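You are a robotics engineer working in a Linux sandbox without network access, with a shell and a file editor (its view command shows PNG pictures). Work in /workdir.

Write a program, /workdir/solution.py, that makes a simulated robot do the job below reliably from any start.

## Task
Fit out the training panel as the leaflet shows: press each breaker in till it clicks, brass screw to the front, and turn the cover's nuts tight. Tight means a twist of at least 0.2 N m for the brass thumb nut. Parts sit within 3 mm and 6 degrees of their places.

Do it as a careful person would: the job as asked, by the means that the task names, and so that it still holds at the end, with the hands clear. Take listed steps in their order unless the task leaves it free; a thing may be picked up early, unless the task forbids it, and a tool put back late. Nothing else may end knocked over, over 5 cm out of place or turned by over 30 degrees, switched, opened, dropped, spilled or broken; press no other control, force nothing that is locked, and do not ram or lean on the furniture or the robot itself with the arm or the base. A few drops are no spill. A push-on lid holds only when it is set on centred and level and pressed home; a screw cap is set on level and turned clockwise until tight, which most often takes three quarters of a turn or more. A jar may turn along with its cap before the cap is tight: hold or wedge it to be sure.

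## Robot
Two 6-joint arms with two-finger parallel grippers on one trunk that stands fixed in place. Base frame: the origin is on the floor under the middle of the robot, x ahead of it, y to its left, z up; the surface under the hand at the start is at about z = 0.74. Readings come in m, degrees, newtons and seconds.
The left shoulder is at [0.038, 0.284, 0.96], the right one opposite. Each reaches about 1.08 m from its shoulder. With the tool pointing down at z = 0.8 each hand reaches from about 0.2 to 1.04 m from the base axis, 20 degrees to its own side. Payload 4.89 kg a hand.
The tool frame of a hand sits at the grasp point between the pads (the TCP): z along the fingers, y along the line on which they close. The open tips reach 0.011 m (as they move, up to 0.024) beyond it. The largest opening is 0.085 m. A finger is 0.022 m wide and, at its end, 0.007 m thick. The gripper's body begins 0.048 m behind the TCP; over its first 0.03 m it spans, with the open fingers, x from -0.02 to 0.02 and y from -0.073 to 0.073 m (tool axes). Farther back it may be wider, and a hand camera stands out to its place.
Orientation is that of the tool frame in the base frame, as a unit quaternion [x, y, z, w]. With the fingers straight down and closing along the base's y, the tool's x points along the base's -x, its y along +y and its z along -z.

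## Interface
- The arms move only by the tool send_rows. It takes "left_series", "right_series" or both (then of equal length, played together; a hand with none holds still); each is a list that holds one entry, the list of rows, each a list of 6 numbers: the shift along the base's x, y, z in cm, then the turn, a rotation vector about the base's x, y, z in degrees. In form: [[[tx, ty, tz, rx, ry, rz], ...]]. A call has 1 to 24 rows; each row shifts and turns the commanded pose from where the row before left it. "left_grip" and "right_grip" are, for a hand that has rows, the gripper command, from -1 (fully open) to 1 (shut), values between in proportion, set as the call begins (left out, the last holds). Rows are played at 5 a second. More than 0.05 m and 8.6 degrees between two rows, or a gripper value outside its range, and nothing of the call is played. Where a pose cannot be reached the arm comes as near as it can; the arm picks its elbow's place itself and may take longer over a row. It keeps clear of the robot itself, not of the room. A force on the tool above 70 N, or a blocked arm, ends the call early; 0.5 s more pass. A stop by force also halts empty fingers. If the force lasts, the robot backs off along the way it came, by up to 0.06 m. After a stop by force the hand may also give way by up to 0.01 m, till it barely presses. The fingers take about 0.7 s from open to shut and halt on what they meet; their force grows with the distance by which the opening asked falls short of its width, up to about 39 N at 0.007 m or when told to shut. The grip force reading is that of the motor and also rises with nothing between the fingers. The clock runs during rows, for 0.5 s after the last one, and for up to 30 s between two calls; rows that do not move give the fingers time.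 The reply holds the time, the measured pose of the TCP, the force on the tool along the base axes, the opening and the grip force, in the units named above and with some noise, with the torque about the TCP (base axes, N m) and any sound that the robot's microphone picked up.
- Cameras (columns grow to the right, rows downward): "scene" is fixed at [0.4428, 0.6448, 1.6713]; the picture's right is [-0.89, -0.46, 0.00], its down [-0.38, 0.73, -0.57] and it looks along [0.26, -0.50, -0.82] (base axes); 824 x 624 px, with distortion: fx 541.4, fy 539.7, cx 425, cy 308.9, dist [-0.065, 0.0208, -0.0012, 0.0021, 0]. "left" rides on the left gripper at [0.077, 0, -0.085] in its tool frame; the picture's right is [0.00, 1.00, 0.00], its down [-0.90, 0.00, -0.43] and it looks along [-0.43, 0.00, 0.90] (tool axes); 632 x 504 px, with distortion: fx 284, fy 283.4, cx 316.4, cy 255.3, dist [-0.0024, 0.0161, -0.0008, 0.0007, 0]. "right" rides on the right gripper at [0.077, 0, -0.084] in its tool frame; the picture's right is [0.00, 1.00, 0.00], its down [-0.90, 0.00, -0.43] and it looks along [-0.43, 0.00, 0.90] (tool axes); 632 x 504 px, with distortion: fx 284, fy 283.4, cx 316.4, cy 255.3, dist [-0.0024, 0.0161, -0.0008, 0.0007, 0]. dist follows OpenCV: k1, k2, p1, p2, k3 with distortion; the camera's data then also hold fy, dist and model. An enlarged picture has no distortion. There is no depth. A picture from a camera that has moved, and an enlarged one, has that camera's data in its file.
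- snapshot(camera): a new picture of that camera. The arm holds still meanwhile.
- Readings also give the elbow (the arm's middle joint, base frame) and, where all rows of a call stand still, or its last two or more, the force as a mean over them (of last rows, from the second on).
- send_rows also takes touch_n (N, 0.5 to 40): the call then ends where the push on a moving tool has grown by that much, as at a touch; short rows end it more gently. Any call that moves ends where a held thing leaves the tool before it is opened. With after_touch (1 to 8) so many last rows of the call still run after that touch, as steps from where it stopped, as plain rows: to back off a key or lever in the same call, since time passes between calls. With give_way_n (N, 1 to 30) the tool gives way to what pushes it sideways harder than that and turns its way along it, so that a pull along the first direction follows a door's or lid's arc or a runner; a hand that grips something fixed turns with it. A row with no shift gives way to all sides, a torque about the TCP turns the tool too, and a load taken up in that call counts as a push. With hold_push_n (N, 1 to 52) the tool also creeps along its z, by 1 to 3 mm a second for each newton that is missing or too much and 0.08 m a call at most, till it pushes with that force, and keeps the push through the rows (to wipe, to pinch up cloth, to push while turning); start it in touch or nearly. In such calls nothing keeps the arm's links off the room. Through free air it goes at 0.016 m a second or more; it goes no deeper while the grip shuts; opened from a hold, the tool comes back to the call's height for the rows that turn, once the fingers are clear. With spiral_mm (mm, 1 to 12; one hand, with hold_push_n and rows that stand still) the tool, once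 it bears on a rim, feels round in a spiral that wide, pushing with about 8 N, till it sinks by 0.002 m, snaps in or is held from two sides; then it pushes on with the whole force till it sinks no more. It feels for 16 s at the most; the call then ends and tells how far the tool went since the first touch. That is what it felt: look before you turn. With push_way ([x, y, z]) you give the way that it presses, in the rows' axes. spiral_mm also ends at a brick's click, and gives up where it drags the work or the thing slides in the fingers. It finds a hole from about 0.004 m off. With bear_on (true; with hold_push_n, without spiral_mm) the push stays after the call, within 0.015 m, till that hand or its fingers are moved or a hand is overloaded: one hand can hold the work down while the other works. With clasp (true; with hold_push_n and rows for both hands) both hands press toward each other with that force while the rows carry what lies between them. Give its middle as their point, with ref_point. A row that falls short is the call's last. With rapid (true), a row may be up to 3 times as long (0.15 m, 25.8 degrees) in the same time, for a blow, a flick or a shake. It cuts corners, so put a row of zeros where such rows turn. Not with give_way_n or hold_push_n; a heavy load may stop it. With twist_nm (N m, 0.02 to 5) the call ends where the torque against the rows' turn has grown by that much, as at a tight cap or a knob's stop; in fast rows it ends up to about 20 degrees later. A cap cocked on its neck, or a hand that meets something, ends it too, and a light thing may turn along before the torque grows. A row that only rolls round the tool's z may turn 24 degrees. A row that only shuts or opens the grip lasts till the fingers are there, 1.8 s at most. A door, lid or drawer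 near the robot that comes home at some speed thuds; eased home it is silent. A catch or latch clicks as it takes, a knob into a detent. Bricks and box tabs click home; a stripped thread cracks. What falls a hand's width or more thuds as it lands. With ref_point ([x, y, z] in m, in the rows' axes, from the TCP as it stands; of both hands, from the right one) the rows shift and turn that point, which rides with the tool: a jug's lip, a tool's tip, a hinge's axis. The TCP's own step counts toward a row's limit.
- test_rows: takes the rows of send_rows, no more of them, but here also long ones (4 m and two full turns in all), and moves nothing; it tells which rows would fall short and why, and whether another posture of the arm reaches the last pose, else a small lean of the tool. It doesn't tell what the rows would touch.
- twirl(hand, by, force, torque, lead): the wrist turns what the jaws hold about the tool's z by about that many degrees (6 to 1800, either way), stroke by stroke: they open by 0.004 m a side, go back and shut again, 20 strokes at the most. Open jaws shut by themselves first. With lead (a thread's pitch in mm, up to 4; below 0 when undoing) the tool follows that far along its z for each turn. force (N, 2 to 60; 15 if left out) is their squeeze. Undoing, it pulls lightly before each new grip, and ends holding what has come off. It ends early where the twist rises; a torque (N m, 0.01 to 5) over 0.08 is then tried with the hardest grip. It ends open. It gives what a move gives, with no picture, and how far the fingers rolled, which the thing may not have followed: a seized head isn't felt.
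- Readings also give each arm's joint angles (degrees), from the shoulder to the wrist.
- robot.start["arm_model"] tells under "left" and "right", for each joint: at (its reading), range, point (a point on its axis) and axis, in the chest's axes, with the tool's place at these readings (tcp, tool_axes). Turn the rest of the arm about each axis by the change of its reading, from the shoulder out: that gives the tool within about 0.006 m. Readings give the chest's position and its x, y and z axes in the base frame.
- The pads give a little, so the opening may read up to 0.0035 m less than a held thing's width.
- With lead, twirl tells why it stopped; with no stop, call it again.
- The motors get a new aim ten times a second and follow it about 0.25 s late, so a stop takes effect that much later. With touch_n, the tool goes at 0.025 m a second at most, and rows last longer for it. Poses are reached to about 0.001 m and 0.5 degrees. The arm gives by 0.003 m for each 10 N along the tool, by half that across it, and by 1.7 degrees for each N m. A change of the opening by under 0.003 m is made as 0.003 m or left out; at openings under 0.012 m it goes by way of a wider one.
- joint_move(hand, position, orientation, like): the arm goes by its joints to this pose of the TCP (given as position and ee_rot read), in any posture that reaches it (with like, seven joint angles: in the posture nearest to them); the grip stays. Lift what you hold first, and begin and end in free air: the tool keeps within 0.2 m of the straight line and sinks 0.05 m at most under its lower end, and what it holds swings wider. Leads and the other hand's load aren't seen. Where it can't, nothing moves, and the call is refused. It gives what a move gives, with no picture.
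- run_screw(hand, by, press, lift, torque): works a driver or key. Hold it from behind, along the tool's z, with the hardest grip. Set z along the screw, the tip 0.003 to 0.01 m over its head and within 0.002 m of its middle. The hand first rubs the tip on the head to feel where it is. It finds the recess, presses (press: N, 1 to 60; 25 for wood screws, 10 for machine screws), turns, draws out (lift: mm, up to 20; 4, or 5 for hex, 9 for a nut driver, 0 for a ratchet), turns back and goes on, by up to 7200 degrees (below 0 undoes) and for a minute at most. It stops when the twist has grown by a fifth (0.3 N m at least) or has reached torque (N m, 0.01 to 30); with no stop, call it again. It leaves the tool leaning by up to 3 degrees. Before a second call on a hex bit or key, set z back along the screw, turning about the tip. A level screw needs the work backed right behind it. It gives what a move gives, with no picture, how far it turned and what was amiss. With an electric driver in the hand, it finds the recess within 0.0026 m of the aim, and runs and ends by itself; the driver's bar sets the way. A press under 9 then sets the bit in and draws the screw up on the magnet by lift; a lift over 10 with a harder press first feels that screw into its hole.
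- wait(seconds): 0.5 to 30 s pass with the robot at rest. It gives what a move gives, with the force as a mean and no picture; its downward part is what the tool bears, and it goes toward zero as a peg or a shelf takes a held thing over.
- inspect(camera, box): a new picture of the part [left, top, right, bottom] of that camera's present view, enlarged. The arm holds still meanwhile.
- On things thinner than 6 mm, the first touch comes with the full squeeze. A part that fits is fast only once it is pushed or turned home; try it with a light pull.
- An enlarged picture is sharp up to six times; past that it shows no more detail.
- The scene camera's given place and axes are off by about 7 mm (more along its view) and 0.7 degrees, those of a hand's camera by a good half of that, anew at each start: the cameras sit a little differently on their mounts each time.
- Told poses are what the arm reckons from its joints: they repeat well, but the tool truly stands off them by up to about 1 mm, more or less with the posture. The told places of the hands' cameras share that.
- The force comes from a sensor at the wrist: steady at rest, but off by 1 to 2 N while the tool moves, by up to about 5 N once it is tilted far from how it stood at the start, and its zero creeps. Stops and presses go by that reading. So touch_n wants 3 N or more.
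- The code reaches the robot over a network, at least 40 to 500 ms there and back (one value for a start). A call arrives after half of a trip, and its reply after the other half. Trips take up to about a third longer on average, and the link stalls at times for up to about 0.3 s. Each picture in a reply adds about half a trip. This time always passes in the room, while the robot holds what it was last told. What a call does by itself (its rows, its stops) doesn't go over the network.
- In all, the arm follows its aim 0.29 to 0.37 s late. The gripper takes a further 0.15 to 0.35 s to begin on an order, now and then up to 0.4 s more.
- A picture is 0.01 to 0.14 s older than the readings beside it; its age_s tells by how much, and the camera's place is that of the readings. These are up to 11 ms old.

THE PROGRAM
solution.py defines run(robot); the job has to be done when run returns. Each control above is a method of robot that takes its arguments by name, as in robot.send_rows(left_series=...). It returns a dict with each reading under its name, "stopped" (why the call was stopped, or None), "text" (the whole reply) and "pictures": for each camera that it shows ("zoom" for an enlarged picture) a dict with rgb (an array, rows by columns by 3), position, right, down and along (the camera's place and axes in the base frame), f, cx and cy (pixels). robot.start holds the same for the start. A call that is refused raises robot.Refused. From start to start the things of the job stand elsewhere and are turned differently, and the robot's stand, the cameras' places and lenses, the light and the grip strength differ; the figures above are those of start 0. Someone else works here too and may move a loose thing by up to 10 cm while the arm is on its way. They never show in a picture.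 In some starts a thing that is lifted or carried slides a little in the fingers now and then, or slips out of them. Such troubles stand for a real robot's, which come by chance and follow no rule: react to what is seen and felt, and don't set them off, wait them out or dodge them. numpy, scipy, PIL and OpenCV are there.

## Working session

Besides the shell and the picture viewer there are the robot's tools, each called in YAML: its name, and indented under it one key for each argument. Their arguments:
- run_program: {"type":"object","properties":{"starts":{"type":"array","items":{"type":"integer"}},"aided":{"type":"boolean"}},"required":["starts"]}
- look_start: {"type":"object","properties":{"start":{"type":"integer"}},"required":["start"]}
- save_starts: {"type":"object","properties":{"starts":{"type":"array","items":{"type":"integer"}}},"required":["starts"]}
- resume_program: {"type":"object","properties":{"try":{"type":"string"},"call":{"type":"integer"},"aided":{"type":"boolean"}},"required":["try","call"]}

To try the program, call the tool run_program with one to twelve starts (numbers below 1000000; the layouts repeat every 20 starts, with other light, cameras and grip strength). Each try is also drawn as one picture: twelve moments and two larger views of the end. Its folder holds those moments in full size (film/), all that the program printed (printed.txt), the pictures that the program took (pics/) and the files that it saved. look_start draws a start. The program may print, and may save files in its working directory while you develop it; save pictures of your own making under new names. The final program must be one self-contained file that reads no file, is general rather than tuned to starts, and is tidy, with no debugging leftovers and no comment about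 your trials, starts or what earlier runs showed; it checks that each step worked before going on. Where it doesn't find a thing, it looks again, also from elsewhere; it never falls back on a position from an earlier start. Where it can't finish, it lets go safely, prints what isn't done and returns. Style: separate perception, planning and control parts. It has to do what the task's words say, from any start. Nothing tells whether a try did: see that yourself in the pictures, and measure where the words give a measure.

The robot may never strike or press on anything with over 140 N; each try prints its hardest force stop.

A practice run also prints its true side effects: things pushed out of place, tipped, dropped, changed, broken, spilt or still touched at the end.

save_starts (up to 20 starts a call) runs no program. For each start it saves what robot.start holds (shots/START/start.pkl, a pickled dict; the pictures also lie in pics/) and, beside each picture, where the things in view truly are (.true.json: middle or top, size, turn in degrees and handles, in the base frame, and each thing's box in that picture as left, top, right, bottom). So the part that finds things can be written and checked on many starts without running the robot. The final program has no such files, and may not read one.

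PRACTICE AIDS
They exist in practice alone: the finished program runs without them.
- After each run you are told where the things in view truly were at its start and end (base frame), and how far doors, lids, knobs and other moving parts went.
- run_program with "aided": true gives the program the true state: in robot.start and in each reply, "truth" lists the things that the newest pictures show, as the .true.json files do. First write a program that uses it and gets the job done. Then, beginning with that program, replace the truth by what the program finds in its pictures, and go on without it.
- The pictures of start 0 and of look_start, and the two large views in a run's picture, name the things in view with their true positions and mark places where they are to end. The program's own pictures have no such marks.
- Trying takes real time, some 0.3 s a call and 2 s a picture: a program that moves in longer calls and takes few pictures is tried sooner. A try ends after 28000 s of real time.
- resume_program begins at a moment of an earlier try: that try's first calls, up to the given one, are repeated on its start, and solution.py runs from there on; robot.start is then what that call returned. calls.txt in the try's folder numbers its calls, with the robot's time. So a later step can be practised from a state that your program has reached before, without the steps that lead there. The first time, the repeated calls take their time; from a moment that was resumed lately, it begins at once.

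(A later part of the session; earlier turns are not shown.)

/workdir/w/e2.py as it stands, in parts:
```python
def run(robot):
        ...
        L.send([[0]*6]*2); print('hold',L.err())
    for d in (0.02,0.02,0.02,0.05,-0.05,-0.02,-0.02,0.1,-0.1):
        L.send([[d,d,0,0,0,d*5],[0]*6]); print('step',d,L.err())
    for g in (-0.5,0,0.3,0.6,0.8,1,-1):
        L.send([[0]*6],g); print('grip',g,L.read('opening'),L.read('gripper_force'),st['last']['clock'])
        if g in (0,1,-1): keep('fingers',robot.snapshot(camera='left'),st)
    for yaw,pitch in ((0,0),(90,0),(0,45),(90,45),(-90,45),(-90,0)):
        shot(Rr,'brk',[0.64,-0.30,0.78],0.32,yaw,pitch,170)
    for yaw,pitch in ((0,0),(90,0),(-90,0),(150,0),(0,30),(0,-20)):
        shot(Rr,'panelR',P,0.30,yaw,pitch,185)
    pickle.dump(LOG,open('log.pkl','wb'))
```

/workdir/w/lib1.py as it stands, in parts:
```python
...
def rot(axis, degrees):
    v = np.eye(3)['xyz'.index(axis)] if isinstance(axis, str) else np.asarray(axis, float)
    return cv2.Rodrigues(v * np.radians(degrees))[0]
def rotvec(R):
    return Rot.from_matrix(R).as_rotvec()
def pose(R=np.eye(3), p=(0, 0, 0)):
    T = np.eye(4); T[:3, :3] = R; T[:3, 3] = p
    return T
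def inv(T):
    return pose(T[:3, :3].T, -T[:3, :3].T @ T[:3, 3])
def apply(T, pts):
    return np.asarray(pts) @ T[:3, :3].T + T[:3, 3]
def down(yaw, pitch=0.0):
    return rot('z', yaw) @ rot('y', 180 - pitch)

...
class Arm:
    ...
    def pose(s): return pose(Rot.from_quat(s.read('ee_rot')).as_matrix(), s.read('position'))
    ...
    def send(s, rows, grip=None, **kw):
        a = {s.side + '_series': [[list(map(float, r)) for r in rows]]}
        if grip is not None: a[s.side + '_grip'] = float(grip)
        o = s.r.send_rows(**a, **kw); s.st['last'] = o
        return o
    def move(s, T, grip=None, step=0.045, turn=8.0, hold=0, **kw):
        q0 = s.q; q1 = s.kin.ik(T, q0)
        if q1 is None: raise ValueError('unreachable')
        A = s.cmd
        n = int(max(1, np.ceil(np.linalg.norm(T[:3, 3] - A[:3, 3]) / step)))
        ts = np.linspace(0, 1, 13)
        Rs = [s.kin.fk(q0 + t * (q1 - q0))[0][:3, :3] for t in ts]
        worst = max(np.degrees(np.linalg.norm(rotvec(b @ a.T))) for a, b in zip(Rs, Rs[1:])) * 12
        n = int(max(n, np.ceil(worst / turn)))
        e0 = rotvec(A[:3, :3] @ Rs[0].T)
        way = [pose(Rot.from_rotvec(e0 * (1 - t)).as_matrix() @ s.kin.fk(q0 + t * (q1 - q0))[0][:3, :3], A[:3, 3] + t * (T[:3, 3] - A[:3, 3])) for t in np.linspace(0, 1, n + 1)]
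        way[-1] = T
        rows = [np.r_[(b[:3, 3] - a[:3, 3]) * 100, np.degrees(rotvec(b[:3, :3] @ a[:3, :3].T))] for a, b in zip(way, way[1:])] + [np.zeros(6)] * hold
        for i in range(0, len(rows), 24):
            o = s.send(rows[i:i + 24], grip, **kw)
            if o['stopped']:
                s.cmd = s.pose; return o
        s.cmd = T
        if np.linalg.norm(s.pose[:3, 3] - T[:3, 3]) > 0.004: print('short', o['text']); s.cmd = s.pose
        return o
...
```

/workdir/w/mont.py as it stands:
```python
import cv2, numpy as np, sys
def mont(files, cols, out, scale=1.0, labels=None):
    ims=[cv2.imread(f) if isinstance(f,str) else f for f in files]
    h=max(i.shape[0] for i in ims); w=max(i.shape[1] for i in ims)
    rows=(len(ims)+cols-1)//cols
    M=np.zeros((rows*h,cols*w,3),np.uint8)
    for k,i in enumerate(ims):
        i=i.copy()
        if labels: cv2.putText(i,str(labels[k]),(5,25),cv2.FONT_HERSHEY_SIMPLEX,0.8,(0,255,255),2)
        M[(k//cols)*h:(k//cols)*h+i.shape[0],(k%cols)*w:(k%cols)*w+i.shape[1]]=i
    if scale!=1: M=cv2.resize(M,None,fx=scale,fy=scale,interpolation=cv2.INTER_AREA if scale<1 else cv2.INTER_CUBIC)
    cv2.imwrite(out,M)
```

```bash
cd /workdir; cat runs/004_start3/printed.txt
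```

```text
panel 0 0 [-0.39 -0.7  -0.21  0.    0.    0.  ] None [ 18.8  31.4  76.  107.4  90.   18.8]
panel 70 0 [-0.5   0.04  0.09 -0.03 -0.16 -0.11] None [ 15.7  24.4  86.8 111.4  89.9  85.6]
panel 140 0 [-0.47 -0.73 -0.11  0.07 -0.15  0.23] None [ 18.6  19.2  94.2 113.6  90.  158.8]
panel -150 0 [ 1.36 -2.15 -0.21  0.08  0.14  0.02] None [  23.8   23.1   88.6  111.5   90.  -126.2]
panel -70 0 [ 1.3  -1.74 -0.41  0.1   0.35 -0.05] None [ 23.4  31.4  76.  107.   89.9 -46.6]
panel -45 -20 [ 0.97 -2.17 -0.01  0.05 -0.08  0.08] None [ 26.1  60.3  26.4  67.7  96.4 -17.8]
panel 0 -25 [ 1.46 -2.   -0.42  0.    0.18  0.  ] None [14.8 66.3 16.1 57.9 83.8 13.5]
panel 0 25 [ 1.58 -2.4   0.07  0.14  0.04 -0.09] None [ 25.9  16.  108.6 147.2 100.7  23.7]
panel 90 35 [ 1.   -2.56  0.41 -0.28 -0.11 -0.2 ] None [ 35.7  47.2  51.3  76.6 117.7 131. ]
panel -90 35 [ 1.5  -3.44  0.41  0.2   0.08 -0.02] None [  0.   18.5 103.8 122.4  55.2 -90. ]
panelc 0 0 [ 1.46 -2.9   0.75 -0.11  0.   -0.11] None [ 11.4  30.2  87.2 117.4  89.9  11.4]
panelc 0 50 [ 1.05 -2.7   1.18  0.05 -0.21 -0.1 ] None [ 23.7  19.  139.6 206.3 107.9  15.6]
panelc 0 0 [ 1.56 -2.9   0.75  0.    0.   -0.11] None [ 25.3  41.6  67.8 109.4  90.   25.2]
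panelc 0 50 [ 0.95 -2.6   0.98  0.    0.1   0.  ] None [ 44.   28.8 117.5 186.8 122.1  31.8]
bars 0 0 [ 1.43 -2.5   0.71  0.    0.    0.  ] None [ -1.2  16.2  99.7 115.9  90.   -1.2]
bars 90 0 [ 2.2  -3.17  0.91 -0.24 -0.08 -0.16] None [ -7.1   8.5 109.5 118.1  89.7  82.7]
short clock: 60.8
left_position: [0.5822, 0.181, 0.9251]
left_ee_rot: [-0.641, 0.641, 0.299, 0.298]
left_contact_force: [-0.7, 2.6, 2.3]
left_mean force: [-0.67, 2.18, 2.45]
left_torque: [-0.5, -0.05, -0.1]
left_opening: 0.0852
left_gripper_force: 0.0
left_joint angles: [27.6, 32.5, 0.0, 86.4, 90.0, 132.7, 129.0]
left_elbow: [0.2591, 0.308, 1.318]
right_position: [0.6117, -0.4513, 1.0938]
right_ee_rot: [0.0, 1.0, 0.0, 0.0]
right_contact_force: [-0.6, -0.2, -0.2]
right_mean force: [-0.38, 0.16, -0.06]
right_torque: [0.03, -0.1, 0.01]
right_opening: 0.0852
right_gripper_force: 0.0
right_joint angles: [-17.3, 6.3, 0.0, 90.5, 96.9, 90.0, -17.3]
right_elbow: [0.107, -0.4269, 1.3819]
left joints allow a turn about the tool's z of: [300.0, -40.0]
chest position: [-0.0, 0.0, 0.9601]
chest axes: [[1.0, 0.0, 0.0], [0.0, 1.0, 0.0], [0.0, 0.0, 1.0]]
bars 90 50 [0. 0. 0. 0. 0. 0.] None [ 27.6  32.5  86.4  90.  132.7 129. ]
bars 0 50 [ 0.25  0.2   0.98 -0.15 -0.16  0.06] None [ -3.9   6.2 158.9 215.2  87.   -2.4]
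nuts 0 0 [-0.17  0.9   0.41 -0.34  0.   -0.23] None [ -2.1  35.4  71.  106.3  89.6  -2.3]
nuts 90 55 [ 0.    0.06  0.43 -0.2   0.   -0.18] None [ 23.3  51.5  56.8  79.1 138.8 126.5]
cover 90 0 [ 0.5   0.61  0.69  0.24 -0.24 -0.16] None [-19.6  18.4  93.7 112.3  90.1  70.2]
cover -90 0 [ 0.4   0.29  0.79  0.   -0.   -0.16] None [ -10.3   18.    94.2  112.2   90.  -100.5]
cover 90 45 [-0.1   0.42  1.75  0.08  0.04 -0.51] None [ 11.7  29.2  90.2 108.4 134.  105.7]
cover 0 45 [-0.08  0.4   1.25 -0.06 -0.03 -0.15] None [-29.1   1.1 146.6 188.8  69.8 -21.5]
coverc 90 55 [ 0.8  -0.11  0.97 -0.28 -0.07 -0.22] None [ 16.5  34.8  85.5  98.7 141.6 116.9]
coverc 0 55 [ 0.19  1.1   1.27  0.21 -0.03 -0.15] None [-35.8   9.5 156.8 215.5  61.4 -22.7]
[-0.7   0.7   1.4  -0.23  0.11 -0.46]
hold [-0.8   0.9   1.1  -0.23  0.   -0.46]
hold [-0.8   0.9   1.1  -0.23  0.   -0.46]
hold [-0.8   0.9   1.1  -0.23  0.   -0.46]
step 0.02 [-0.1   1.    1.1  -0.23  0.    0.11]
step 0.02 [-0.1   1.    1.2  -0.23  0.    0.11]
step 0.02 [-0.1   1.    1.2  -0.23  0.    0.11]
step 0.05 [ 0.8   1.6   1.3  -0.23  0.    0.11]
step -0.05 [ 0.8   1.6   1.4  -0.23  0.    0.11]
step -0.02 [ 0.2   1.2   1.4  -0.23  0.    0.11]
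step -0.02 [ 0.2   1.2   1.4  -0.23  0.    0.11]
step 0.1 [ 1.    1.8   1.2  -0.23  0.    0.57]
step -0.1 [ 0.1   1.5   1.5  -0.23  0.    0.11]
grip -0.5 0.0644 0.1 122.2
grip 0 0.0424 0.0 123.5
grip 0.3 0.0304 0.1 125.2
grip 0.6 0.0172 0.0 126.5
grip 0.8 0.0088 0.0 127.9
grip 1 0.0 35.0 129.2
grip -1 0.0852 0.0 131.1
brk 0 0 [ 0.19 -0.2  -0.13  0.   -0.11  0.  ] None [ -1.3  20.3  84.9 105.3  90.   -1.3]
brk 90 0 [ 1.   -0.61  0.07 -0.08 -0.08 -0.32] None [  3.3  15.6  91.3 107.   90.  -86.4]
brk 0 45 [-0.13 -0.7   0.32 -0.26  0.08  0.02] None [ -2.8  -6.7 147.  185.1  88.2  -2.2]
brk 90 45 [ 0.9  -0.73  0.62  0.23 -0.    0.  ] None [ -30.2   20.4   94.    87.5   52.2 -129.6]
brk -90 45 [ 0.7  -1.07  0.42  0.03  0.02  0.26] None [ 25.2  34.2  73.8  85.1 129.9 123.4]
brk -90 0 [ 0.5  -1.69  0.77 -0.08 -0.24  0.16] None [ -6.3  12.8  94.7 107.8  90.1  83.5]
panelR 0 0 [-0.09 -0.6  -0.11 -0.23  0.    0.23] None [28.7 42.8 56.9 99.5 90.2 28.5]
panelR 90 0 [-0.3  -0.99  0.09 -0.08 -0.24 -0.32] None [ 33.9  41.8  58.6 100.6  90.2 -55.9]
panelR -90 0 [-0.4  -1.71 -0.01  0.   -0.   -0.16] None [ 27.   32.2  74.6 106.8  90.  117.1]
panelR 150 0 [-0.04 -2.75 -0.01 -0.11  0.03 -0.27] None [  34.    34.5   70.8  105.3   90.1 -115.8]
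panelR 0 30 [-0.15 -3.3  -0.41 -0.22  0.09 -0.06] None [ 39.5  25.7  97.4 146.9 108.7  35.5]
Traceback (most recent call last):
  File "solution.py", line 140, in run
    shot(Rr,'panelR',P,0.30,yaw,pitch,185)
    ~~~~^^^^^^^^^^^^^^^^^^^^^^^^^^^^^^^^^^
  File "solution.py", line 112, in shot
    o=A.move(T,hold=2);
  File "solution.py", line 69, in move
    if q1 is None: raise ValueError('unreachable')
                   ^^^^^^^^^^^^^^^^^^^^^^^^^^^^^^^
ValueError: unreachable
```

```bash
cd /workdir; cat > w/e3.py <<'E'
def run(robot):
    st={'last':robot.start}
    L=Arm(robot,'left',st); Rr=Arm(robot,'right',st)
    rng=np.random.default_rng(0)
    L.move(pose(down(20),[0.6,0.15,0.92]),hold=2)
    def step(rows,tag,**kw):
        a=L.pose; t=st['last']['clock']
        L.send(rows,**kw); b=L.pose
        want=np.sum(rows,axis=0)*[10,10,10,1,1,1]
        got=np.r_[(b[:3,3]-a[:3,3])*1000,np.degrees(rotvec(b[:3,:3]@a[:3,:3].T))]
        print(tag,want.round(2),(got-want).round(2),round(st['last']['clock']-t,2))
    np.set_printoptions(suppress=True,linewidth=150)
    Z=np.zeros(6)
    for k in range(8): step([np.array([0.03,0,0,0,0,0]),Z],'x.3')
    for k in range(6): step([np.array([0,0.06,0,0,0,0]),Z],'y.6')
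    for k in range(6): step([np.array([0,-0.1,0,0,0,0]),Z],'y1')
    for k in range(4): step([np.array([0.2,0,0,0,0,0]),Z],'x2')
    for k in range(6): step([np.array([0,0,-0.5*(-1)**k,0,0,0]),Z],'z5')
    for k in range(6): step([np.array([0,0,-0.5*(-1)**k,0,0,0])]*6+[Z],'z30')
    for k in range(4): step([np.array([0,0,-0.5*(-1)**k,0,0,0])]*6,'z30touch',touch_n=6)
    for k in range(6): step([np.array([0.03,0,0.5,0,0,0]),np.array([0,0,-0.5,0,0,0]),Z],'bob')
    for k in range(4): step([np.array([4*(-1)**k,0,0,0,0,0])]*2,'x80'); step([Z,Z],'still')
    for k in range(4): step([np.array([0,0,0,0,0,0.3]),Z],'rz')
E
cat w/lib1.py w/e3.py > solution.py; python3 -c "
import pickle,numpy as np
from scipy.spatial.transform import Rotation as Rot
np.set_printoptions(suppress=True,precision=4,linewidth=150)
for i in range(0,20,3):
    d=pickle.load(open(f'shots/{i}/start.pkl','rb'))
    for s in ('left','right'):
        R=Rot.from_quat(d[s+'_ee_rot']).as_matrix(); p=d['pictures'][s]
        print(i,s,R.T@(p['position']-d[s+'_position']),R.T@p['along'],R.T@p['right'],p['f'],p['cx'],p['cy'])
"
```

```text
0 left [ 0.0762 -0.0003 -0.0843] [-0.4291  0.0009  0.9032] [0.0021 1.     0.    ] 284.0 316.4 255.3
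0 right [ 0.0777 -0.0001 -0.0839] [-0.4303  0.0002  0.9027] [0.0012 1.     0.0004] 284.0 316.4 255.3
3 left [ 0.0765 -0.0003 -0.0842] [-0.4294  0.0028  0.9031] [ 0.0022  1.     -0.002 ] 284.0 316.4 255.3
3 right [ 0.0773  0.0005 -0.0839] [-0.4304  0.0024  0.9026] [ 0.002   1.     -0.0016] 284.0 316.4 255.3
6 left [ 0.077  -0.0004 -0.0844] [-0.4291 -0.0005  0.9033] [0.0011 1.     0.001 ] 284.0 316.4 255.3
6 right [ 0.0766  0.0008 -0.0841] [-0.4287 -0.0003  0.9035] [0.0014 1.     0.0009] 284.0 316.4 255.3
9 left [ 0.0771  0.0003 -0.0843] [-0.4309  0.0011  0.9024] [ 0.0003  1.     -0.001 ] 284.0 316.4 255.3
9 right [ 0.0763 -0.0005 -0.0839] [-0.4307  0.0003  0.9025] [-0.0012  1.     -0.0008] 284.0 316.4 255.3
12 left [ 0.0772  0.0005 -0.0843] [-0.4306 -0.0013  0.9025] [-0.0016  1.      0.0006] 284.0 316.4 255.3
12 right [ 0.0761 -0.0008 -0.084 ] [-0.4301 -0.0008  0.9028] [0.0001 1.     0.0009] 284.0 316.4 255.3
15 left [ 0.0763 -0.0001 -0.0847] [-0.4289 -0.0004  0.9034] [0.0006 1.     0.0007] 284.0 316.4 255.3
15 right [ 0.0776 -0.0005 -0.0839] [-0.43    0.0001  0.9028] [0.0011 1.     0.0003] 284.0 316.4 255.3
18 left [ 0.0772 -0.0001 -0.0841] [-0.43    0.0001  0.9028] [-0.0001  1.     -0.0002] 284.0 316.4 255.3
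18 right [ 0.0767  0.001  -0.0841] [-0.4295  0.0002  0.9031] [-0.      1.     -0.0002] 284.0 316.4 255.3
```

run_program:
  starts: [3]

```text
start 3: the program ran to its end; ended at 78 s after 59 calls; force stops 0; side effects: none; picture: runs/005_start3/film.png
truly, at the start (base frame, m): training panel middle [0.625, 0.07, 0.776], turned -90.0 degrees; neutral bar middle [0.598, 0.329, 0.762], turned 2.0 degrees; ground bar middle [0.56, 0.265, 0.762], turned 7.0 degrees; panel cover middle [0.668, 0.444, 0.774], turned 2.0 degrees; main breaker middle [0.691, -0.199, 0.775], turned 152.0 degrees; twenty amp breaker middle [0.57, -0.262, 0.783], turned -79.0 degrees; fifteen amp breaker middle [0.706, -0.336, 0.783], turned -79.0 degrees; ground fault breaker middle [0.707, -0.397, 0.761], turned 152.0 degrees; fifteen amp breaker middle [0.696, -0.281, 0.783], turned -79.0 degrees; twenty amp breaker middle [0.589, -0.364, 0.783], turned -79.0 degrees; twenty amp breaker middle [0.56, -0.211, 0.783], turned -79.0 degrees; ground fault breaker middle [0.58, -0.313, 0.783], turned -79.0 degrees; fifteen amp breaker middle [0.599, -0.416, 0.783], turned -79.0 degrees; brass thumb nut middle [0.708, 0.311, 0.759], turned -88.0 degrees; brass thumb nut middle [0.767, 0.309, 0.759], turned -28.0 degrees; panel leaflet middle [0.938, 0.055, 0.873], turned -90.0 degrees
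truly, at the end (base frame, m): training panel middle [0.625, 0.07, 0.776], turned -90.0 degrees; neutral bar middle [0.598, 0.329, 0.762], turned 2.0 degrees; ground bar middle [0.56, 0.265, 0.762], turned 7.0 degrees; panel cover middle [0.668, 0.444, 0.774], turned 2.0 degrees; main breaker middle [0.691, -0.199, 0.775], turned 152.0 degrees; twenty amp breaker middle [0.57, -0.262, 0.783], turned -79.0 degrees; fifteen amp breaker middle [0.706, -0.336, 0.783], turned -79.0 degrees; ground fault breaker middle [0.707, -0.397, 0.761], turned 152.0 degrees; fifteen amp breaker middle [0.696, -0.281, 0.783], turned -79.0 degrees; twenty amp breaker middle [0.589, -0.364, 0.783], turned -79.0 degrees; twenty amp breaker middle [0.56, -0.211, 0.783], turned -79.0 degrees; ground fault breaker middle [0.58, -0.313, 0.783], turned -79.0 degrees; fifteen amp breaker middle [0.599, -0.416, 0.783], turned -79.0 degrees; brass thumb nut middle [0.708, 0.311, 0.759], turned -88.0 degrees; brass thumb nut middle [0.767, 0.309, 0.759], turned -28.0 degrees; cover board middle [0.67, 0.396, 0.749], turned -88.0 degrees
.   0. ] 1.2
x2 [2. 0. 0. 0. 0. 0.] [-0.1 -1.   0.2  0.   0.   0. ] 1.1
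x2 [2. 0. 0. 0. 0. 0.] [0.2 0.3 0.1 0.  0.  0. ] 1.1
x2 [2. 0. 0. 0. 0. 0.] [ 0.4  0.2 -0.1  0.   0.   0. ] 1.2
z5 [ 0.  0. -5.  0.  0.  0.] [ 0.    0.1  -0.   -0.11 -0.02  0.  ] 1.1
z5 [0. 0. 5. 0. 0. 0.] [-0.2   0.1   0.    0.11  0.02 -0.  ] 1.1
z5 [ 0.  0. -5.  0.  0.  0.] [-0.1  -0.4  -0.1  -0.11 -0.02  0.  ] 1.2
z5 [0. 0. 5. 0. 0. 0.] [ 0.1   0.2  -0.1   0.11  0.02 -0.  ] 1.1
z5 [ 0.  0. -5.  0.  0.  0.] [ 0.    0.    0.2  -0.11 -0.02  0.  ] 1.2
z5 [0. 0. 5. 0. 0. 0.] [-0.1   0.1  -0.4   0.11  0.02 -0.  ] 1.1
z30 [  0.   0. -30.   0.   0.   0.] [ 0.3 -0.1  0.6  0.   0.   0. ] 2.1
z30 [ 0.  0. 30.  0.  0.  0.] [-0.2  0.  -0.3  0.   0.   0. ] 2.2
z30 [  0.   0. -30.   0.   0.   0.] [-0.1  0.1  0.1  0.   0.   0. ] 2.1
z30 [ 0.  0. 30.  0.  0.  0.] [ 0.1  0.  -0.5  0.   0.   0. ] 2.1
z30 [  0.   0. -30.   0.   0.   0.] [-0.1 -0.1  0.6  0.   0.   0. ] 2.2
z30 [ 0.  0. 30.  0.  0.  0.] [-0.2  0.2 -0.5  0.   0.   0. ] 2.1
z30touch [  0.   0. -30.   0.   0.   0.] [ 0.4 -0.1  0.3  0.   0.   0. ] 1.9
z30touch [ 0.  0. 30.  0.  0.  0.] [-0.4 -0.1 -0.2  0.   0.   0. ] 2.0
z30touch [  0.   0. -30.   0.   0.   0.] [0.2 0.1 0.3 0.  0.  0. ] 1.9
z30touch [ 0.  0. 30.  0.  0.  0.] [-0.3  0.  -0.7  0.   0.   0. ] 1.9
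bob [0.3 0.  0.  0.  0.  0. ] [-0.3 -0.1  0.5  0.   0.   0. ] 1.4
bob [0.3 0.  0.  0.  0.  0. ] [0.5 0.5 0.3 0.  0.  0. ] 1.3
bob [0.3 0.  0.  0.  0.  0. ] [-0.  -0.5 -0.5  0.   0.   0. ] 1.3
bob [0.3 0.  0.  0.  0.  0. ] [-0.2  0.1  0.   0.   0.   0. ] 1.4
bob [0.3 0.  0.  0.  0.  0. ] [0.2 0.  0.7 0.  0.  0. ] 1.3
bob [0.3 0.  0.  0.  0.  0. ] [-0.3  0.   0.   0.   0.   0. ] 1.4
x80 [80  0  0  0  0  0] [ 1.1   0.2  -0.8   0.02 -0.11  0.  ] 1.2
still [0. 0. 0. 0. 0. 0.] [-0.5   0.    0.1  -0.07 -0.25 -0.11] 1.1
x80 [-80   0   0   0   0   0] [-0.1  -0.1   0.2  -0.09 -0.13  0.  ] 1.2
still [0. 0. 0. 0. 0. 0.] [ 0.1   0.    0.    0.09  0.13 -0.  ] 1.1
x80 [80  0  0  0  0  0] [ 0.4  -0.1   0.3  -0.02  0.11  0.11] 1.2
still [0. 0. 0. 0. 0. 0.] [-0.5  -0.1  -0.1   0.02 -0.11  0.  ] 1.1
x80 [-80   0   0   0   0   0] [ 0.2  -0.1  -0.2  -0.09 -0.13  0.  ] 1.1
still [0. 0. 0. 0. 0. 0.] [-0.1  -0.1   0.3   0.09  0.13 -0.  ] 1.2
rz [0.  0.  0.  0.  0.  0.3] [ 0.   0.   0.   0.   0.  -0.3] 1.1
rz [0.  0.  0.  0.  0.  0.3] [ 0.    0.    0.   -0.    0.    0.17] 1.1
rz [0.  0.  0.  0.  0.  0.3] [ 0.    0.    0.   -0.    0.    0.17] 1.2
rz [0.  0.  0.  0.  0.  0.3] [ 0.   0.   0.   0.   0.  -0.3] 1.2
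```

```bash
cd /workdir; cat runs/005_start3/printed.txt
```

```text
x.3 [0.3 0.  0.  0.  0.  0. ] [-0.3  -0.1   0.    0.11  0.02 -0.  ] 1.2
x.3 [0.3 0.  0.  0.  0.  0. ] [-0.4  0.   0.   0.   0.   0. ] 1.1
x.3 [0.3 0.  0.  0.  0.  0. ] [ 0.3 -0.8 -0.6  0.   0.   0. ] 1.1
x.3 [0.3 0.  0.  0.  0.  0. ] [ 0.5  0.9 -0.3  0.   0.   0. ] 1.2
x.3 [0.3 0.  0.  0.  0.  0. ] [-0.3  0.   0.   0.   0.   0. ] 1.1
x.3 [0.3 0.  0.  0.  0.  0. ] [-0.3  0.   0.   0.   0.   0. ] 1.1
x.3 [0.3 0.  0.  0.  0.  0. ] [ 0.3 -1.   0.2  0.   0.   0. ] 1.2
x.3 [0.3 0.  0.  0.  0.  0. ] [ 0.2  0.8 -0.1  0.   0.   0. ] 1.1
y.6 [0.  0.6 0.  0.  0.  0. ] [-0.5 -0.   0.3  0.   0.   0. ] 1.1
y.6 [0.  0.6 0.  0.  0.  0. ] [ 0.  -0.6  0.   0.   0.   0. ] 1.2
y.6 [0.  0.6 0.  0.  0.  0. ] [ 0.4  0.3 -0.4  0.   0.   0. ] 1.1
y.6 [0.  0.6 0.  0.  0.  0. ] [ 0.  -0.6  0.   0.   0.   0. ] 1.1
y.6 [0.  0.6 0.  0.  0.  0. ] [0.2 0.6 0.3 0.  0.  0. ] 1.2
y.6 [0.  0.6 0.  0.  0.  0. ] [-0.7   0.2   0.   -0.11 -0.02  0.  ] 1.1
y1 [ 0. -1.  0.  0.  0.  0.] [ 0.6  -0.1   0.    0.11  0.02 -0.  ] 1.1
y1 [ 0. -1.  0.  0.  0.  0.] [-0.3 -0.   0.   0.   0.   0. ] 1.2
y1 [ 0. -1.  0.  0.  0.  0.] [ 0.5 -0.   0.   0.   0.   0. ] 1.1
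y1 [ 0. -1.  0.  0.  0.  0.] [-0.3 -0.3 -0.2  0.   0.   0. ] 1.2
y1 [ 0. -1.  0.  0.  0.  0.] [0.4 0.1 0.2 0.  0.  0. ] 1.1
y1 [ 0. -1.  0.  0.  0.  0.] [-1.   0.4  0.   0.   0.   0. ] 1.1
x2 [2. 0. 0. 0. 0. 0.] [ 0.4  0.2 -0.1  0.   0.   0. ] 1.2
x2 [2. 0. 0. 0. 0. 0.] [-0.1 -1.   0.2  0.   0.   0. ] 1.1
x2 [2. 0. 0. 0. 0. 0.] [0.2 0.3 0.1 0.  0.  0. ] 1.1
x2 [2. 0. 0. 0. 0. 0.] [ 0.4  0.2 -0.1  0.   0.   0. ] 1.2
z5 [ 0.  0. -5.  0.  0.  0.] [ 0.    0.1  -0.   -0.11 -0.02  0.  ] 1.1
z5 [0. 0. 5. 0. 0. 0.] [-0.2   0.1   0.    0.11  0.02 -0.  ] 1.1
z5 [ 0.  0. -5.  0.  0.  0.] [-0.1  -0.4  -0.1  -0.11 -0.02  0.  ] 1.2
z5 [0. 0. 5. 0. 0. 0.] [ 0.1   0.2  -0.1   0.11  0.02 -0.  ] 1.1
z5 [ 0.  0. -5.  0.  0.  0.] [ 0.    0.    0.2  -0.11 -0.02  0.  ] 1.2
z5 [0. 0. 5. 0. 0. 0.] [-0.1   0.1  -0.4   0.11  0.02 -0.  ] 1.1
z30 [  0.   0. -30.   0.   0.   0.] [ 0.3 -0.1  0.6  0.   0.   0. ] 2.1
z30 [ 0.  0. 30.  0.  0.  0.] [-0.2  0.  -0.3  0.   0.   0. ] 2.2
z30 [  0.   0. -30.   0.   0.   0.] [-0.1  0.1  0.1  0.   0.   0. ] 2.1
z30 [ 0.  0. 30.  0.  0.  0.] [ 0.1  0.  -0.5  0.   0.   0. ] 2.1
z30 [  0.   0. -30.   0.   0.   0.] [-0.1 -0.1  0.6  0.   0.   0. ] 2.2
z30 [ 0.  0. 30.  0.  0.  0.] [-0.2  0.2 -0.5  0.   0.   0. ] 2.1
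z30touch [  0.   0. -30.   0.   0.   0.] [ 0.4 -0.1  0.3  0.   0.   0. ] 1.9
z30touch [ 0.  0. 30.  0.  0.  0.] [-0.4 -0.1 -0.2  0.   0.   0. ] 2.0
z30touch [  0.   0. -30.   0.   0.   0.] [0.2 0.1 0.3 0.  0.  0. ] 1.9
z30touch [ 0.  0. 30.  0.  0.  0.] [-0.3  0.  -0.7  0.   0.   0. ] 1.9
bob [0.3 0.  0.  0.  0.  0. ] [-0.3 -0.1  0.5  0.   0.   0. ] 1.4
bob [0.3 0.  0.  0.  0.  0. ] [0.5 0.5 0.3 0.  0.  0. ] 1.3
bob [0.3 0.  0.  0.  0.  0. ] [-0.  -0.5 -0.5  0.   0.   0. ] 1.3
bob [0.3 0.  0.  0.  0.  0. ] [-0.2  0.1  0.   0.   0.   0. ] 1.4
bob [0.3 0.  0.  0.  0.  0. ] [0.2 0.  0.7 0.  0.  0. ] 1.3
bob [0.3 0.  0.  0.  0.  0. ] [-0.3  0.   0.   0.   0.   0. ] 1.4
x80 [80  0  0  0  0  0] [ 1.1   0.2  -0.8   0.02 -0.11  0.  ] 1.2
still [0. 0. 0. 0. 0. 0.] [-0.5   0.    0.1  -0.07 -0.25 -0.11] 1.1
x80 [-80   0   0   0   0   0] [-0.1  -0.1   0.2  -0.09 -0.13  0.  ] 1.2
still [0. 0. 0. 0. 0. 0.] [ 0.1   0.    0.    0.09  0.13 -0.  ] 1.1
x80 [80  0  0  0  0  0] [ 0.4  -0.1   0.3  -0.02  0.11  0.11] 1.2
still [0. 0. 0. 0. 0. 0.] [-0.5  -0.1  -0.1   0.02 -0.11  0.  ] 1.1
x80 [-80   0   0   0   0   0] [ 0.2  -0.1  -0.2  -0.09 -0.13  0.  ] 1.1
still [0. 0. 0. 0. 0. 0.] [-0.1  -0.1   0.3   0.09  0.13 -0.  ] 1.2
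rz [0.  0.  0.  0.  0.  0.3] [ 0.   0.   0.   0.   0.  -0.3] 1.1
rz [0.  0.  0.  0.  0.  0.3] [ 0.    0.    0.   -0.    0.    0.17] 1.1
rz [0.  0.  0.  0.  0.  0.3] [ 0.    0.    0.   -0.    0.    0.17] 1.2
rz [0.  0.  0.  0.  0.  0.3] [ 0.   0.   0.   0.   0.  -0.3] 1.2
```

```bash
cd /workdir; python3 -c "
import pickle,numpy as np
from scipy.spatial.transform import Rotation as Rot
np.set_printoptions(suppress=True,precision=4,linewidth=150)
L=pickle.load(open('runs/003_start3/log.pkl','rb'))
for tag,d,o in L:
    s='right' if tag=='brk' else 'left'
    R=Rot.from_quat(d[s+'_ee_rot']).as_matrix(); p=o['pictures']['zoom']
    print(tag,s,R.T@(p['position']-d[s+'_position']),R.T@p['along'],R.T@p['right'],p['f'],p['cx'],p['cy'])
"; ls runs/004_start3/pics | grep png | tr '\n' ' '
```

```text
leaf left [ 0.0766 -0.0002 -0.084 ] [-0.4313  0.0017  0.9023] [-0.0005  1.     -0.0022] 486.1 317.0 430.4
panel left [ 0.0767 -0.0003 -0.0843] [-0.4305  0.0024  0.9026] [ 0.0022  1.     -0.0015] 486.1 317.0 430.4
panel left [ 0.0769 -0.0004 -0.0845] [-0.4313  0.0015  0.9023] [ 0.0021  1.     -0.0007] 486.1 317.0 430.4
panel left [ 0.0774  0.0001 -0.0845] [-0.4312 -0.0005  0.9023] [0.0008 1.     0.0009] 486.1 317.0 430.4
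panel left [ 0.0773  0.0002 -0.0843] [-0.4315  0.0004  0.9022] [0.0024 1.     0.0007] 486.1 317.0 430.4
panel left [ 0.0775 -0.     -0.0846] [-0.432  -0.0011  0.9019] [0.0022 1.     0.0023] 486.1 317.0 430.4
panel left [ 0.0771  0.0001 -0.0844] [-0.4316 -0.001   0.9021] [0.0028 1.     0.0024] 486.1 317.0 430.4
panel left [ 0.0772 -0.0001 -0.0843] [-0.4311 -0.0008  0.9023] [0.0029 1.     0.0023] 486.1 317.0 430.4
panelc left [ 0.0772  0.0002 -0.0844] [-0.4308  0.001   0.9025] [ 0.0026  1.     -0.0001] 690.3 317.2 507.3
panelc left [ 0.0773  0.0007 -0.084 ] [-0.4316 -0.0029  0.902 ] [-0.0004  1.      0.0031] 815.5 317.4 553.9
panelc left [ 0.0775  0.0001 -0.0844] [-0.431   0.0011  0.9023] [ 0.0019  1.     -0.0002] 690.3 317.2 507.3
panelc left [ 0.0774  0.0001 -0.0844] [-0.4308 -0.0003  0.9025] [0.0022 1.     0.0013] 815.5 317.4 553.9
bars left [ 0.0774  0.     -0.0848] [-0.4301  0.0011  0.9028] [ 0.0016  1.     -0.0004] 897.1 317.3 584.3
bars left [ 0.0771  0.     -0.0842] [-0.4295  0.0028  0.903 ] [ 0.0023  1.     -0.002 ] 897.1 317.3 584.3
bars left [ 0.0772  0.0007 -0.0842] [-0.4312 -0.0002  0.9022] [0.0028 1.     0.0017] 897.1 317.3 584.3
bars left [ 0.0774 -0.0003 -0.0847] [-0.4315  0.0009  0.9021] [0.0031 1.     0.0005] 897.1 317.3 584.3
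nuts left [ 0.0775 -0.0005 -0.0846] [-0.4326  0.0042  0.9016] [ 0.0025  1.     -0.0034] 1493.6 318.1 806.0
nuts left [ 0.0774 -0.0003 -0.0848] [-0.4315  0.0026  0.9021] [ 0.0018  1.     -0.002 ] 1493.6 318.1 806.0
cover left [ 0.0772 -0.0004 -0.0848] [-0.4296  0.0011  0.903 ] [0.0025 1.     0.    ] 486.1 317.0 430.4
cover left [ 0.0775 -0.0002 -0.0845] [-0.4312  0.0029  0.9023] [ 0.0017  1.     -0.0023] 486.1 317.0 430.4
cover left [ 0.0771 -0.0004 -0.0847] [-0.4308  0.0029  0.9024] [ 0.0021  1.     -0.0022] 486.1 317.0 430.4
brk right [ 0.0777  0.0005 -0.0839] [-0.4309  0.0026  0.9024] [ 0.0017  1.     -0.0021] 598.7 317.1 472.9
brk right [ 0.0762  0.0006 -0.084 ] [-0.4326  0.0015  0.9015] [ 0.0015  1.     -0.0009] 598.7 317.1 472.9
brk right [ 0.078   0.0002 -0.0843] [-0.4304  0.0017  0.9026] [ 0.0002  1.     -0.0017] 598.7 317.1 472.9
brk right [ 0.0767  0.0007 -0.084 ] [-0.4309  0.0027  0.9024] [ 0.0017  1.     -0.0022] 598.7 317.1 472.9
brk right [ 0.0775 -0.0005 -0.0847] [-0.4289  0.0009  0.9034] [ 0.0015  1.     -0.0003] 598.7 317.1 472.9
000_left.png 000_right.png 000_scene.png 002_zoom.png 004_zoom.png 007_zoom.png 011_zoom.png 014_zoom.png 016_zoom.png 018_zoom.png 021_zoom.png 023_zoom.png 027_zoom.png 030_zoom.png 032_zoom.png 035_zoom.png 037_zoom.png 040_zoom.png 042_zoom.png 045_zoom.png 047_zoom.png 050_zoom.png 052_zoom.png 055_zoom.png 059_zoom.png 063_zoom.png 066_zoom.png 069_zoom.png 072_zoom.png 090_left.png 096_left.png 098_left.png 101_zoom.png 103_zoom.png 106_zoom.png 108_zoom.png 112_zoom.png 114_zoom.png 117_zoom.png 119_zoom.png 123_zoom.png 127_zoom.png 129_zoom.png 
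```

```bash
cd /workdir; sed -i 's/(0,30),(0,-20)/(0,30),(0,-10)/; /for k in range(3):/,/step.,d/d' w/e2.py; sed -i 's/        A = s.cmd$/        A = s.pose/' w/lib1.py; cat w/lib1.py w/e2.py > solution.py; tail -15 solution.py
```

```text
    for yaw,pitch in ((0,0),(90,55)):
        shot(L,'nuts',[0.735,0.31,0.76],0.28,yaw,pitch,60)
    for yaw,pitch in ((90,0),(-90,0),(90,45),(0,45)):
        shot(L,'cover',[0.668,0.444,0.76],0.30,yaw,pitch,185)
    for yaw,pitch in ((90,55),(0,55)):
        shot(L,'coverc',[0.668,0.444,0.77],0.30,yaw,pitch,70)
    T=pose(down(0),[0.55,0.45,1.0]); L.move(T); print(L.err())
    for g in (-0.5,0,0.3,0.6,0.8,1,-1):
        L.send([[0]*6],g); print('grip',g,L.read('opening'),L.read('gripper_force'),st['last']['clock'])
        if g in (0,1,-1): keep('fingers',robot.snapshot(camera='left'),st)
    for yaw,pitch in ((0,0),(90,0),(0,45),(90,45),(-90,45),(-90,0)):
        shot(Rr,'brk',[0.64,-0.30,0.78],0.32,yaw,pitch,170)
    for yaw,pitch in ((0,0),(90,0),(-90,0),(150,0),(0,30),(0,-10)):
        shot(Rr,'panelR',P,0.30,yaw,pitch,185)
    pickle.dump(LOG,open('log.pkl','wb'))
```

run_program:
  starts: [3]

```text
start 3: the program ran to its end; ended at 173 s after 94 calls; force stops 0; side effects: none; picture: runs/006_start3/film.png
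truly, at the start (base frame, m): training panel middle [0.625, 0.07, 0.776], turned -90.0 degrees; neutral bar middle [0.598, 0.329, 0.762], turned 2.0 degrees; ground bar middle [0.56, 0.265, 0.762], turned 7.0 degrees; panel cover middle [0.668, 0.444, 0.774], turned 2.0 degrees; main breaker middle [0.691, -0.199, 0.775], turned 152.0 degrees; twenty amp breaker middle [0.57, -0.262, 0.783], turned -79.0 degrees; fifteen amp breaker middle [0.706, -0.336, 0.783], turned -79.0 degrees; ground fault breaker middle [0.707, -0.397, 0.761], turned 152.0 degrees; fifteen amp breaker middle [0.696, -0.281, 0.783], turned -79.0 degrees; twenty amp breaker middle [0.589, -0.364, 0.783], turned -79.0 degrees; twenty amp breaker middle [0.56, -0.211, 0.783], turned -79.0 degrees; ground fault breaker middle [0.58, -0.313, 0.783], turned -79.0 degrees; fifteen amp breaker middle [0.599, -0.416, 0.783], turned -79.0 degrees; brass thumb nut middle [0.708, 0.311, 0.759], turned -88.0 degrees; brass thumb nut middle [0.767, 0.309, 0.759], turned -28.0 degrees; panel leaflet middle [0.938, 0.055, 0.873], turned -90.0 degrees
truly, at the end (base frame, m): training panel middle [0.625, 0.07, 0.776], turned -90.0 degrees; neutral bar middle [0.598, 0.329, 0.762], turned 2.0 degrees; ground bar middle [0.56, 0.265, 0.762], turned 7.0 degrees; panel cover middle [0.668, 0.444, 0.774], turned 2.0 degrees; main breaker middle [0.691, -0.199, 0.775], turned 152.0 degrees; twenty amp breaker middle [0.57, -0.262, 0.783], turned -79.0 degrees; twenty amp breaker middle [0.56, -0.211, 0.783], turned -79.0 degrees; ground fault breaker middle [0.58, -0.313, 0.783], turned -79.0 degrees; brass thumb nut middle [0.708, 0.311, 0.759], turned -88.0 degrees; brass thumb nut middle [0.767, 0.309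, 0.759], turned -28.0 degrees; panel leaflet middle [0.938, 0.055, 0.873], turned -90.0 degrees; cover board middle [0.67, 0.396, 0.749], turned -88.0 degrees; breaker board middle [0.64, -0.302, 0.744], turned -79.0 degrees
-0.35 -0.2  -0.02 -0.21  0.31 -0.1 ] None [ 43.8  28.6 118.  187.1 121.6  31.8]
bars 0 0 [-0.07  0.2  -1.09  0.23 -0.34 -0.11] None [ -1.3  15.9 100.4 116.6  90.2  -1.4]
bars 90 0 [ 0.7  -0.97  1.11 -0.32  0.    0.16] None [ -7.4   8.3 109.6 117.9  89.7  82.8]
bars 90 50 [-0.3  -0.55 -0.32  0.01 -0.15 -0.07] None [ 27.5  32.   87.4  90.8 132.9 129. ]
bars 0 50 [-0.55 -0.2   0.08 -0.1  -0.05 -0.05] None [ -3.7   6.3 159.  215.2  87.1  -2.3]
nuts 0 0 [-0.57  0.3  -0.39  0.46 -0.11  0.  ] None [ -1.8  35.4  71.  106.5  90.4  -1.8]
nuts 90 55 [ 1.1   0.46  0.83 -0.38 -0.03 -0.47] None [ 23.3  51.3  56.9  79.6 138.7 126. ]
cover 90 0 [-0.6   0.31  0.59  0.49  0.16 -0.16] None [-19.4  18.4  93.6 112.1  90.5  70.5]
cover -90 0 [-0.7  -0.21  0.09  0.41  0.08  0.65] None [-10.1  17.9  94.4 112.2  90.4 -99.5]
cover 90 45 [-0.7   0.32  0.95  0.    0.41 -0.36] None [ 11.7  29.3  89.9 107.8 133.8 105.8]
cover 0 45 [-0.18 -0.1  -0.25 -0.34 -0.03  0.23] None [-28.9   1.5 146.7 189.5  70.  -20.9]
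coverc 90 55 [-0.3  -0.41 -0.93 -0.06  0.36  0.01] None [ 16.5  35.   85.4  98.1 141.5 117.2]
coverc 0 55 [-0.91  0.8  -0.73  0.05 -0.18  0.15] None [-35.9  10.3 157.1 216.8  61.4 -22.4]
[-0.5   0.2   0.7  -0.23  0.   -0.11]
grip -0.5 0.0644 0.1 108.8
grip 0 0.0424 0.0 110.1
grip 0.3 0.0292 0.1 111.7
grip 0.6 0.0172 0.0 113.1
grip 0.8 0.0088 0.1 114.4
grip 1 0.0 34.8 115.7
grip -1 0.0852 0.0 117.8
brk 0 0 [-0.21  0.8  -0.23  0.    0.    0.  ] None [ -1.2  20.3  85.  105.3  90.   -1.2]
brk 90 0 [ 0.7  -0.41 -0.03 -0.   -0.16 -0.16] None [  3.3  15.5  91.4 107.   90.  -86.6]
brk 0 45 [-0.23  0.4   0.42 -0.13 -0.13  0.32] None [ -3.   -6.7 147.1 185.4  87.7  -2.4]
brk 90 45 [ 0.6  -0.63  0.12 -0.28  0.06 -0.15] None [ -30.1   20.2   94.3   88.1   52.5 -129.1]
brk -90 45 [ 0.5   2.13 -0.08 -0.23 -0.   -0.  ] None [ 25.5  34.7  73.   84.2 129.9 124.2]
brk -90 0 [ 0.2   0.21  0.27  0.    0.   -0.  ] None [ -6.2  13.   94.6 107.5  90.   83.7]
panelR 0 0 [-0.69  0.9  -0.41 -0.11  0.23 -0.23] None [28.8 42.9 56.7 99.3 89.9 28.9]
panelR 90 0 [ 0.4  -0.79 -0.11  0.08  0.08  0.16] None [ 33.8  42.   58.3 100.3  89.9 -56.4]
panelR -90 0 [ 0.    1.19 -0.21 -0.08 -0.24  0.16] None [ 27.3  32.5  74.3 107.   90.3 117.2]
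panelR 150 0 [-0.74  0.45  0.29  0.22 -0.06 -0.13] None [  34.1   34.7   70.7  105.5   89.8 -115.8]
panelR 0 30 [-1.15 -0.2  -0.41 -0.17 -0.13  0.19] None [ 39.8  25.8  97.3 147.  108.7  35.5]
panelR 0 -10 [-0.16  0.    0.07  0.08  0.21 -0.35] None [26.1 55.  34.6 80.5 85.4 26. ]
```

```bash
cd /workdir/w; cat > ba.py <<'E'
from lib1 import *
from scipy.optimize import least_squares
from scipy import ndimage as ndi
np.set_printoptions(suppress=True,precision=4,linewidth=150)
LG=pickle.load(open('../runs/006_start3/log.pkl','rb'))
MOUNT=pose(np.array([[0,1,0],[-0.9026,0,-0.4305],[-0.4305,0,0.9026]]).T,[0.077,0,-0.0843])
MOUNT[:3,:3]=Rot.from_matrix(MOUNT[:3,:3]).as_matrix()
def views(tags):
    out=[]
    for tag,d,o in LG:
        if tag not in tags: continue
        s='right' if tag in('brk','panelR') else 'left'
        p=list(o['pictures'].values())[0]
        C=pose(Rot.from_matrix(np.array([p['right'],p['down'],p['along']]).T).as_matrix(),p['position'])
        T=pose(Rot.from_quat(d[s+'_ee_rot']).as_matrix(),d[s+'_position'])
        out.append(dict(C=C,T=T,f=p['f'],c=np.array([p['cx'],p['cy']]),rgb=p['rgb'],side=s))
    return out
def proj(v,C,P):
    q=apply(inv(C),P); return q[:,:2]/q[:,2:]*v['f']+v['c']
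def p6(x): return pose(Rot.from_rotvec(x[3:6]).as_matrix(),x[:3])
PAN=pose(rot('z',-90),[0.625,0.07,0.74])
def corners(v):
    im=v['rgb'].astype(np.float32); g=im[...,0]-im[...,2]
    hsv=cv2.cvtColor(v['rgb'],cv2.COLOR_RGB2HSV)
    m=((hsv[...,0]<20)&(hsv[...,1]>90)&(hsv[...,2]>70)).astype(np.uint8)
    n,lab,stt,cen=cv2.connectedComponentsWithStats(m)
    out=[]
    gr=cv2.GaussianBlur(im[...,0],(0,0),0.7)
    for k in range(1,n):
        if stt[k,4]<100: continue
        cs=cv2.findContours((lab==k).astype(np.uint8),cv2.RETR_EXTERNAL,cv2.CHAIN_APPROX_NONE)[0][0]
        ap=cv2.approxPolyDP(cs,3,True)[:,0].astype(float)
        if len(ap)!=4: continue
        lines=[]
        for a,b in zip(ap,np.roll(ap,-1,0)):
            t=np.linspace(0.2,0.8,12); P=a+t[:,None]*(b-a); d=(b-a)/np.linalg.norm(b-a); nn=np.array([-d[1],d[0]])
            s=np.arange(-3,3.01,0.25); Q=P[:,None]+s[None,:,None]*nn
            pr=ndi.map_coordinates(gr,[Q[...,1],Q[...,0]],order=1); gd=np.abs(np.diff(pr,axis=1))**2
            off=(gd*(s[1:]+s[:-1])/2).sum(1)/gd.sum(1); E=P+off[:,None]*nn
            c=E.mean(0); u=np.linalg.svd(E-c)[2][1]; lines.append((u,u@c))
        out.append(np.array([np.linalg.solve([lines[i-1][0],lines[i][0]],[lines[i-1][1],lines[i][1]]) for i in range(4)]))
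    return out
def model(w=0.01,y0=0.007,y1=0.033,z=0.008,p=0.028):
    return np.array([[(k*p+a*w/2,y,z) for a,y in((-1,y0),(1,y0),(1,y1),(-1,y1))] for k in(-5,-4,-3,-2,-1,1,2,3,4,5)])
if __name__=='__main__':
  for tags in (['panel','panelc'],['panelR']):
    V=views(tags); obs=[]
    M=model()
    for i,v in enumerate(V):
        pr=proj(v,v['C'],apply(PAN,M.reshape(-1,3))).reshape(-1,4,2)
        for q in corners(v):
            k=np.argmin(np.linalg.norm(pr.mean(1)-q.mean(0),axis=1)); sh=q.mean(0)-pr[k].mean(0)
            if np.linalg.norm(sh)>25: continue
            o=[np.argmin(np.linalg.norm(q-sh-c,axis=1)) for c in pr[k]]
            if len(set(o))==4 and np.abs(q[o]-sh-pr[k]).max()<5: obs.append((i,k,q[o]))
    print(len(obs))
    for mode in 'CT':
      for pix in (0,0.5):
        def res(x):
            P=PAN@p6(np.r_[x[6:9],0,0,x[9]]); M=model(x[10],0.02-x[11]/2,0.02+x[11]/2,0.008,x[12]); r=[]
            for i,k,q in obs:
                v=V[i]; C=(v['C']@inv(MOUNT) if mode=='C' else v['T'])@MOUNT@p6(x[:6])
                r.append((proj(v,C,apply(P,M[k]))-q-pix).ravel())
            return np.concatenate(r)
        s=least_squares(res,np.r_[np.zeros(10),0.01,0.026,0.028],loss='soft_l1',f_scale=0.5,x_scale=0.001)
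        r=res(s.x).reshape(-1,4,2)
        print(mode,pix,'rms',np.sqrt((r**2).mean()).round(3),'cam',s.x[:3]*1000,np.degrees(s.x[3:6]),'panel',s.x[6:9]*1000,np.degrees(s.x[9]).round(2),s.x[10:]*1000)
        if pix==0: print([r[[o[0]==i for o in obs]].mean((0,1)).round(1).tolist() for i in range(len(V))])
E
python3 ba.py
```

```text
106
C 0 rms 0.554 cam [ 0.0588 -0.88   -3.5908] [-0.2408  0.822  -0.3382] panel [-0.491  -3.0456  1.5332] 0.07 [10.1797 26.1889 28.0437]
[[-0.0, -0.3], [0.2, -0.0], [-0.1, -0.1], [0.2, 0.2], [-0.1, 0.1], [0.1, 0.3], [0.5, -0.1], [-0.1, -0.0], [-0.4, -0.7], [-0.3, -0.8], [0.3, -0.0], [-0.9, 0.4], [0.2, 0.1], [-0.6, 0.2]]
C 0.5 rms 0.561 cam [ 0.1575 -0.7716 -3.4334] [-0.1633  0.7545 -0.3532] panel [-0.4815 -3.0426  1.4886] 0.06 [10.1821 26.1949 28.0466]
T 0 rms 0.564 cam [-0.332  -0.8239 -3.036 ] [-0.2135  0.9179 -0.389 ] panel [-0.2094 -3.3314  1.7815] 0.06 [10.1482 26.1225 27.9775]
[[0.2, -0.3], [-0.3, -0.8], [-0.4, 0.3], [0.2, 0.1], [-0.0, 0.5], [0.2, 0.0], [-0.1, -0.0], [0.4, 0.2], [0.3, -0.2], [0.2, -1.0], [-0.0, 0.1], [-0.3, -0.3], [-0.0, -0.1], [-0.6, 0.2]]
T 0.5 rms 0.561 cam [-0.225  -0.7235 -2.8315] [-0.1347  0.8499 -0.4049] panel [-0.1974 -3.327   1.7271] 0.05 [10.1492 26.123  27.976 ]
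49
C 0 rms 0.542 cam [ 1.7047 -3.9373  7.5314] [ 0.0394  0.0239 -0.1854] panel [-1.4099 -4.5366  1.8384] 0.57 [ 9.8188 25.2262 26.9493]
[[-0.1, 0.0], [-0.2, -0.2], [-0.0, -0.3], [0.2, 0.1], [0.0, -0.0], [0.2, -0.0]]
C 0.5 rms 0.527 cam [ 1.4601 -4.2415  8.1049] [ 0.0727  0.0243 -0.2081] panel [-1.4064 -4.5626  1.8518] 0.6 [ 9.7975 25.1843 26.8993]
T 0 rms 0.566 cam [  2.8198 -13.5501  30.9737] [-0.1863 -0.4555  0.3724] panel [-0.3207 -5.2239  2.7794] -0.25 [ 8.944  22.9929 24.5523]
[[-0.1, 0.1], [-0.1, -0.3], [0.1, -0.1], [-0.1, 0.1], [0.2, -0.1], [-0.1, -0.3]]
T 0.5 rms 0.556 cam [  2.5921 -13.7658  31.3238] [-0.1532 -0.4538  0.3492] panel [-0.3161 -5.2372  2.794 ] -0.21 [ 8.9303 22.9699 24.5234]
```

```bash
cd /workdir/w;  python3 -c "
from mont import *
import pickle
L=pickle.load(open('../runs/006_start3/log.pkl','rb'))
print([(i,l[0]) for i,l in enumerate(L)])
ims=[list(l[2]['pictures'].values())[0]['rgb'][::-1,::-1,::-1] for l in L]
mont([ims[i] for i in (14,16,17,18,19,20,24,25,27)],3,'a.png',scale=0.9)
"
```

```text
[(0, 'panel'), (1, 'panel'), (2, 'panel'), (3, 'panel'), (4, 'panel'), (5, 'panel'), (6, 'panel'), (7, 'panel'), (8, 'panel'), (9, 'panel'), (10, 'panelc'), (11, 'panelc'), (12, 'panelc'), (13, 'panelc'), (14, 'bars'), (15, 'bars'), (16, 'bars'), (17, 'bars'), (18, 'nuts'), (19, 'nuts'), (20, 'cover'), (21, 'cover'), (22, 'cover'), (23, 'cover'), (24, 'coverc'), (25, 'coverc'), (26, 'fingers'), (27, 'fingers'), (28, 'fingers'), (29, 'brk'), (30, 'brk'), (31, 'brk'), (32, 'brk'), (33, 'brk'), (34, 'brk'), (35, 'panelR'), (36, 'panelR'), (37, 'panelR'), (38, 'panelR'), (39, 'panelR'), (40, 'panelR')]
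```

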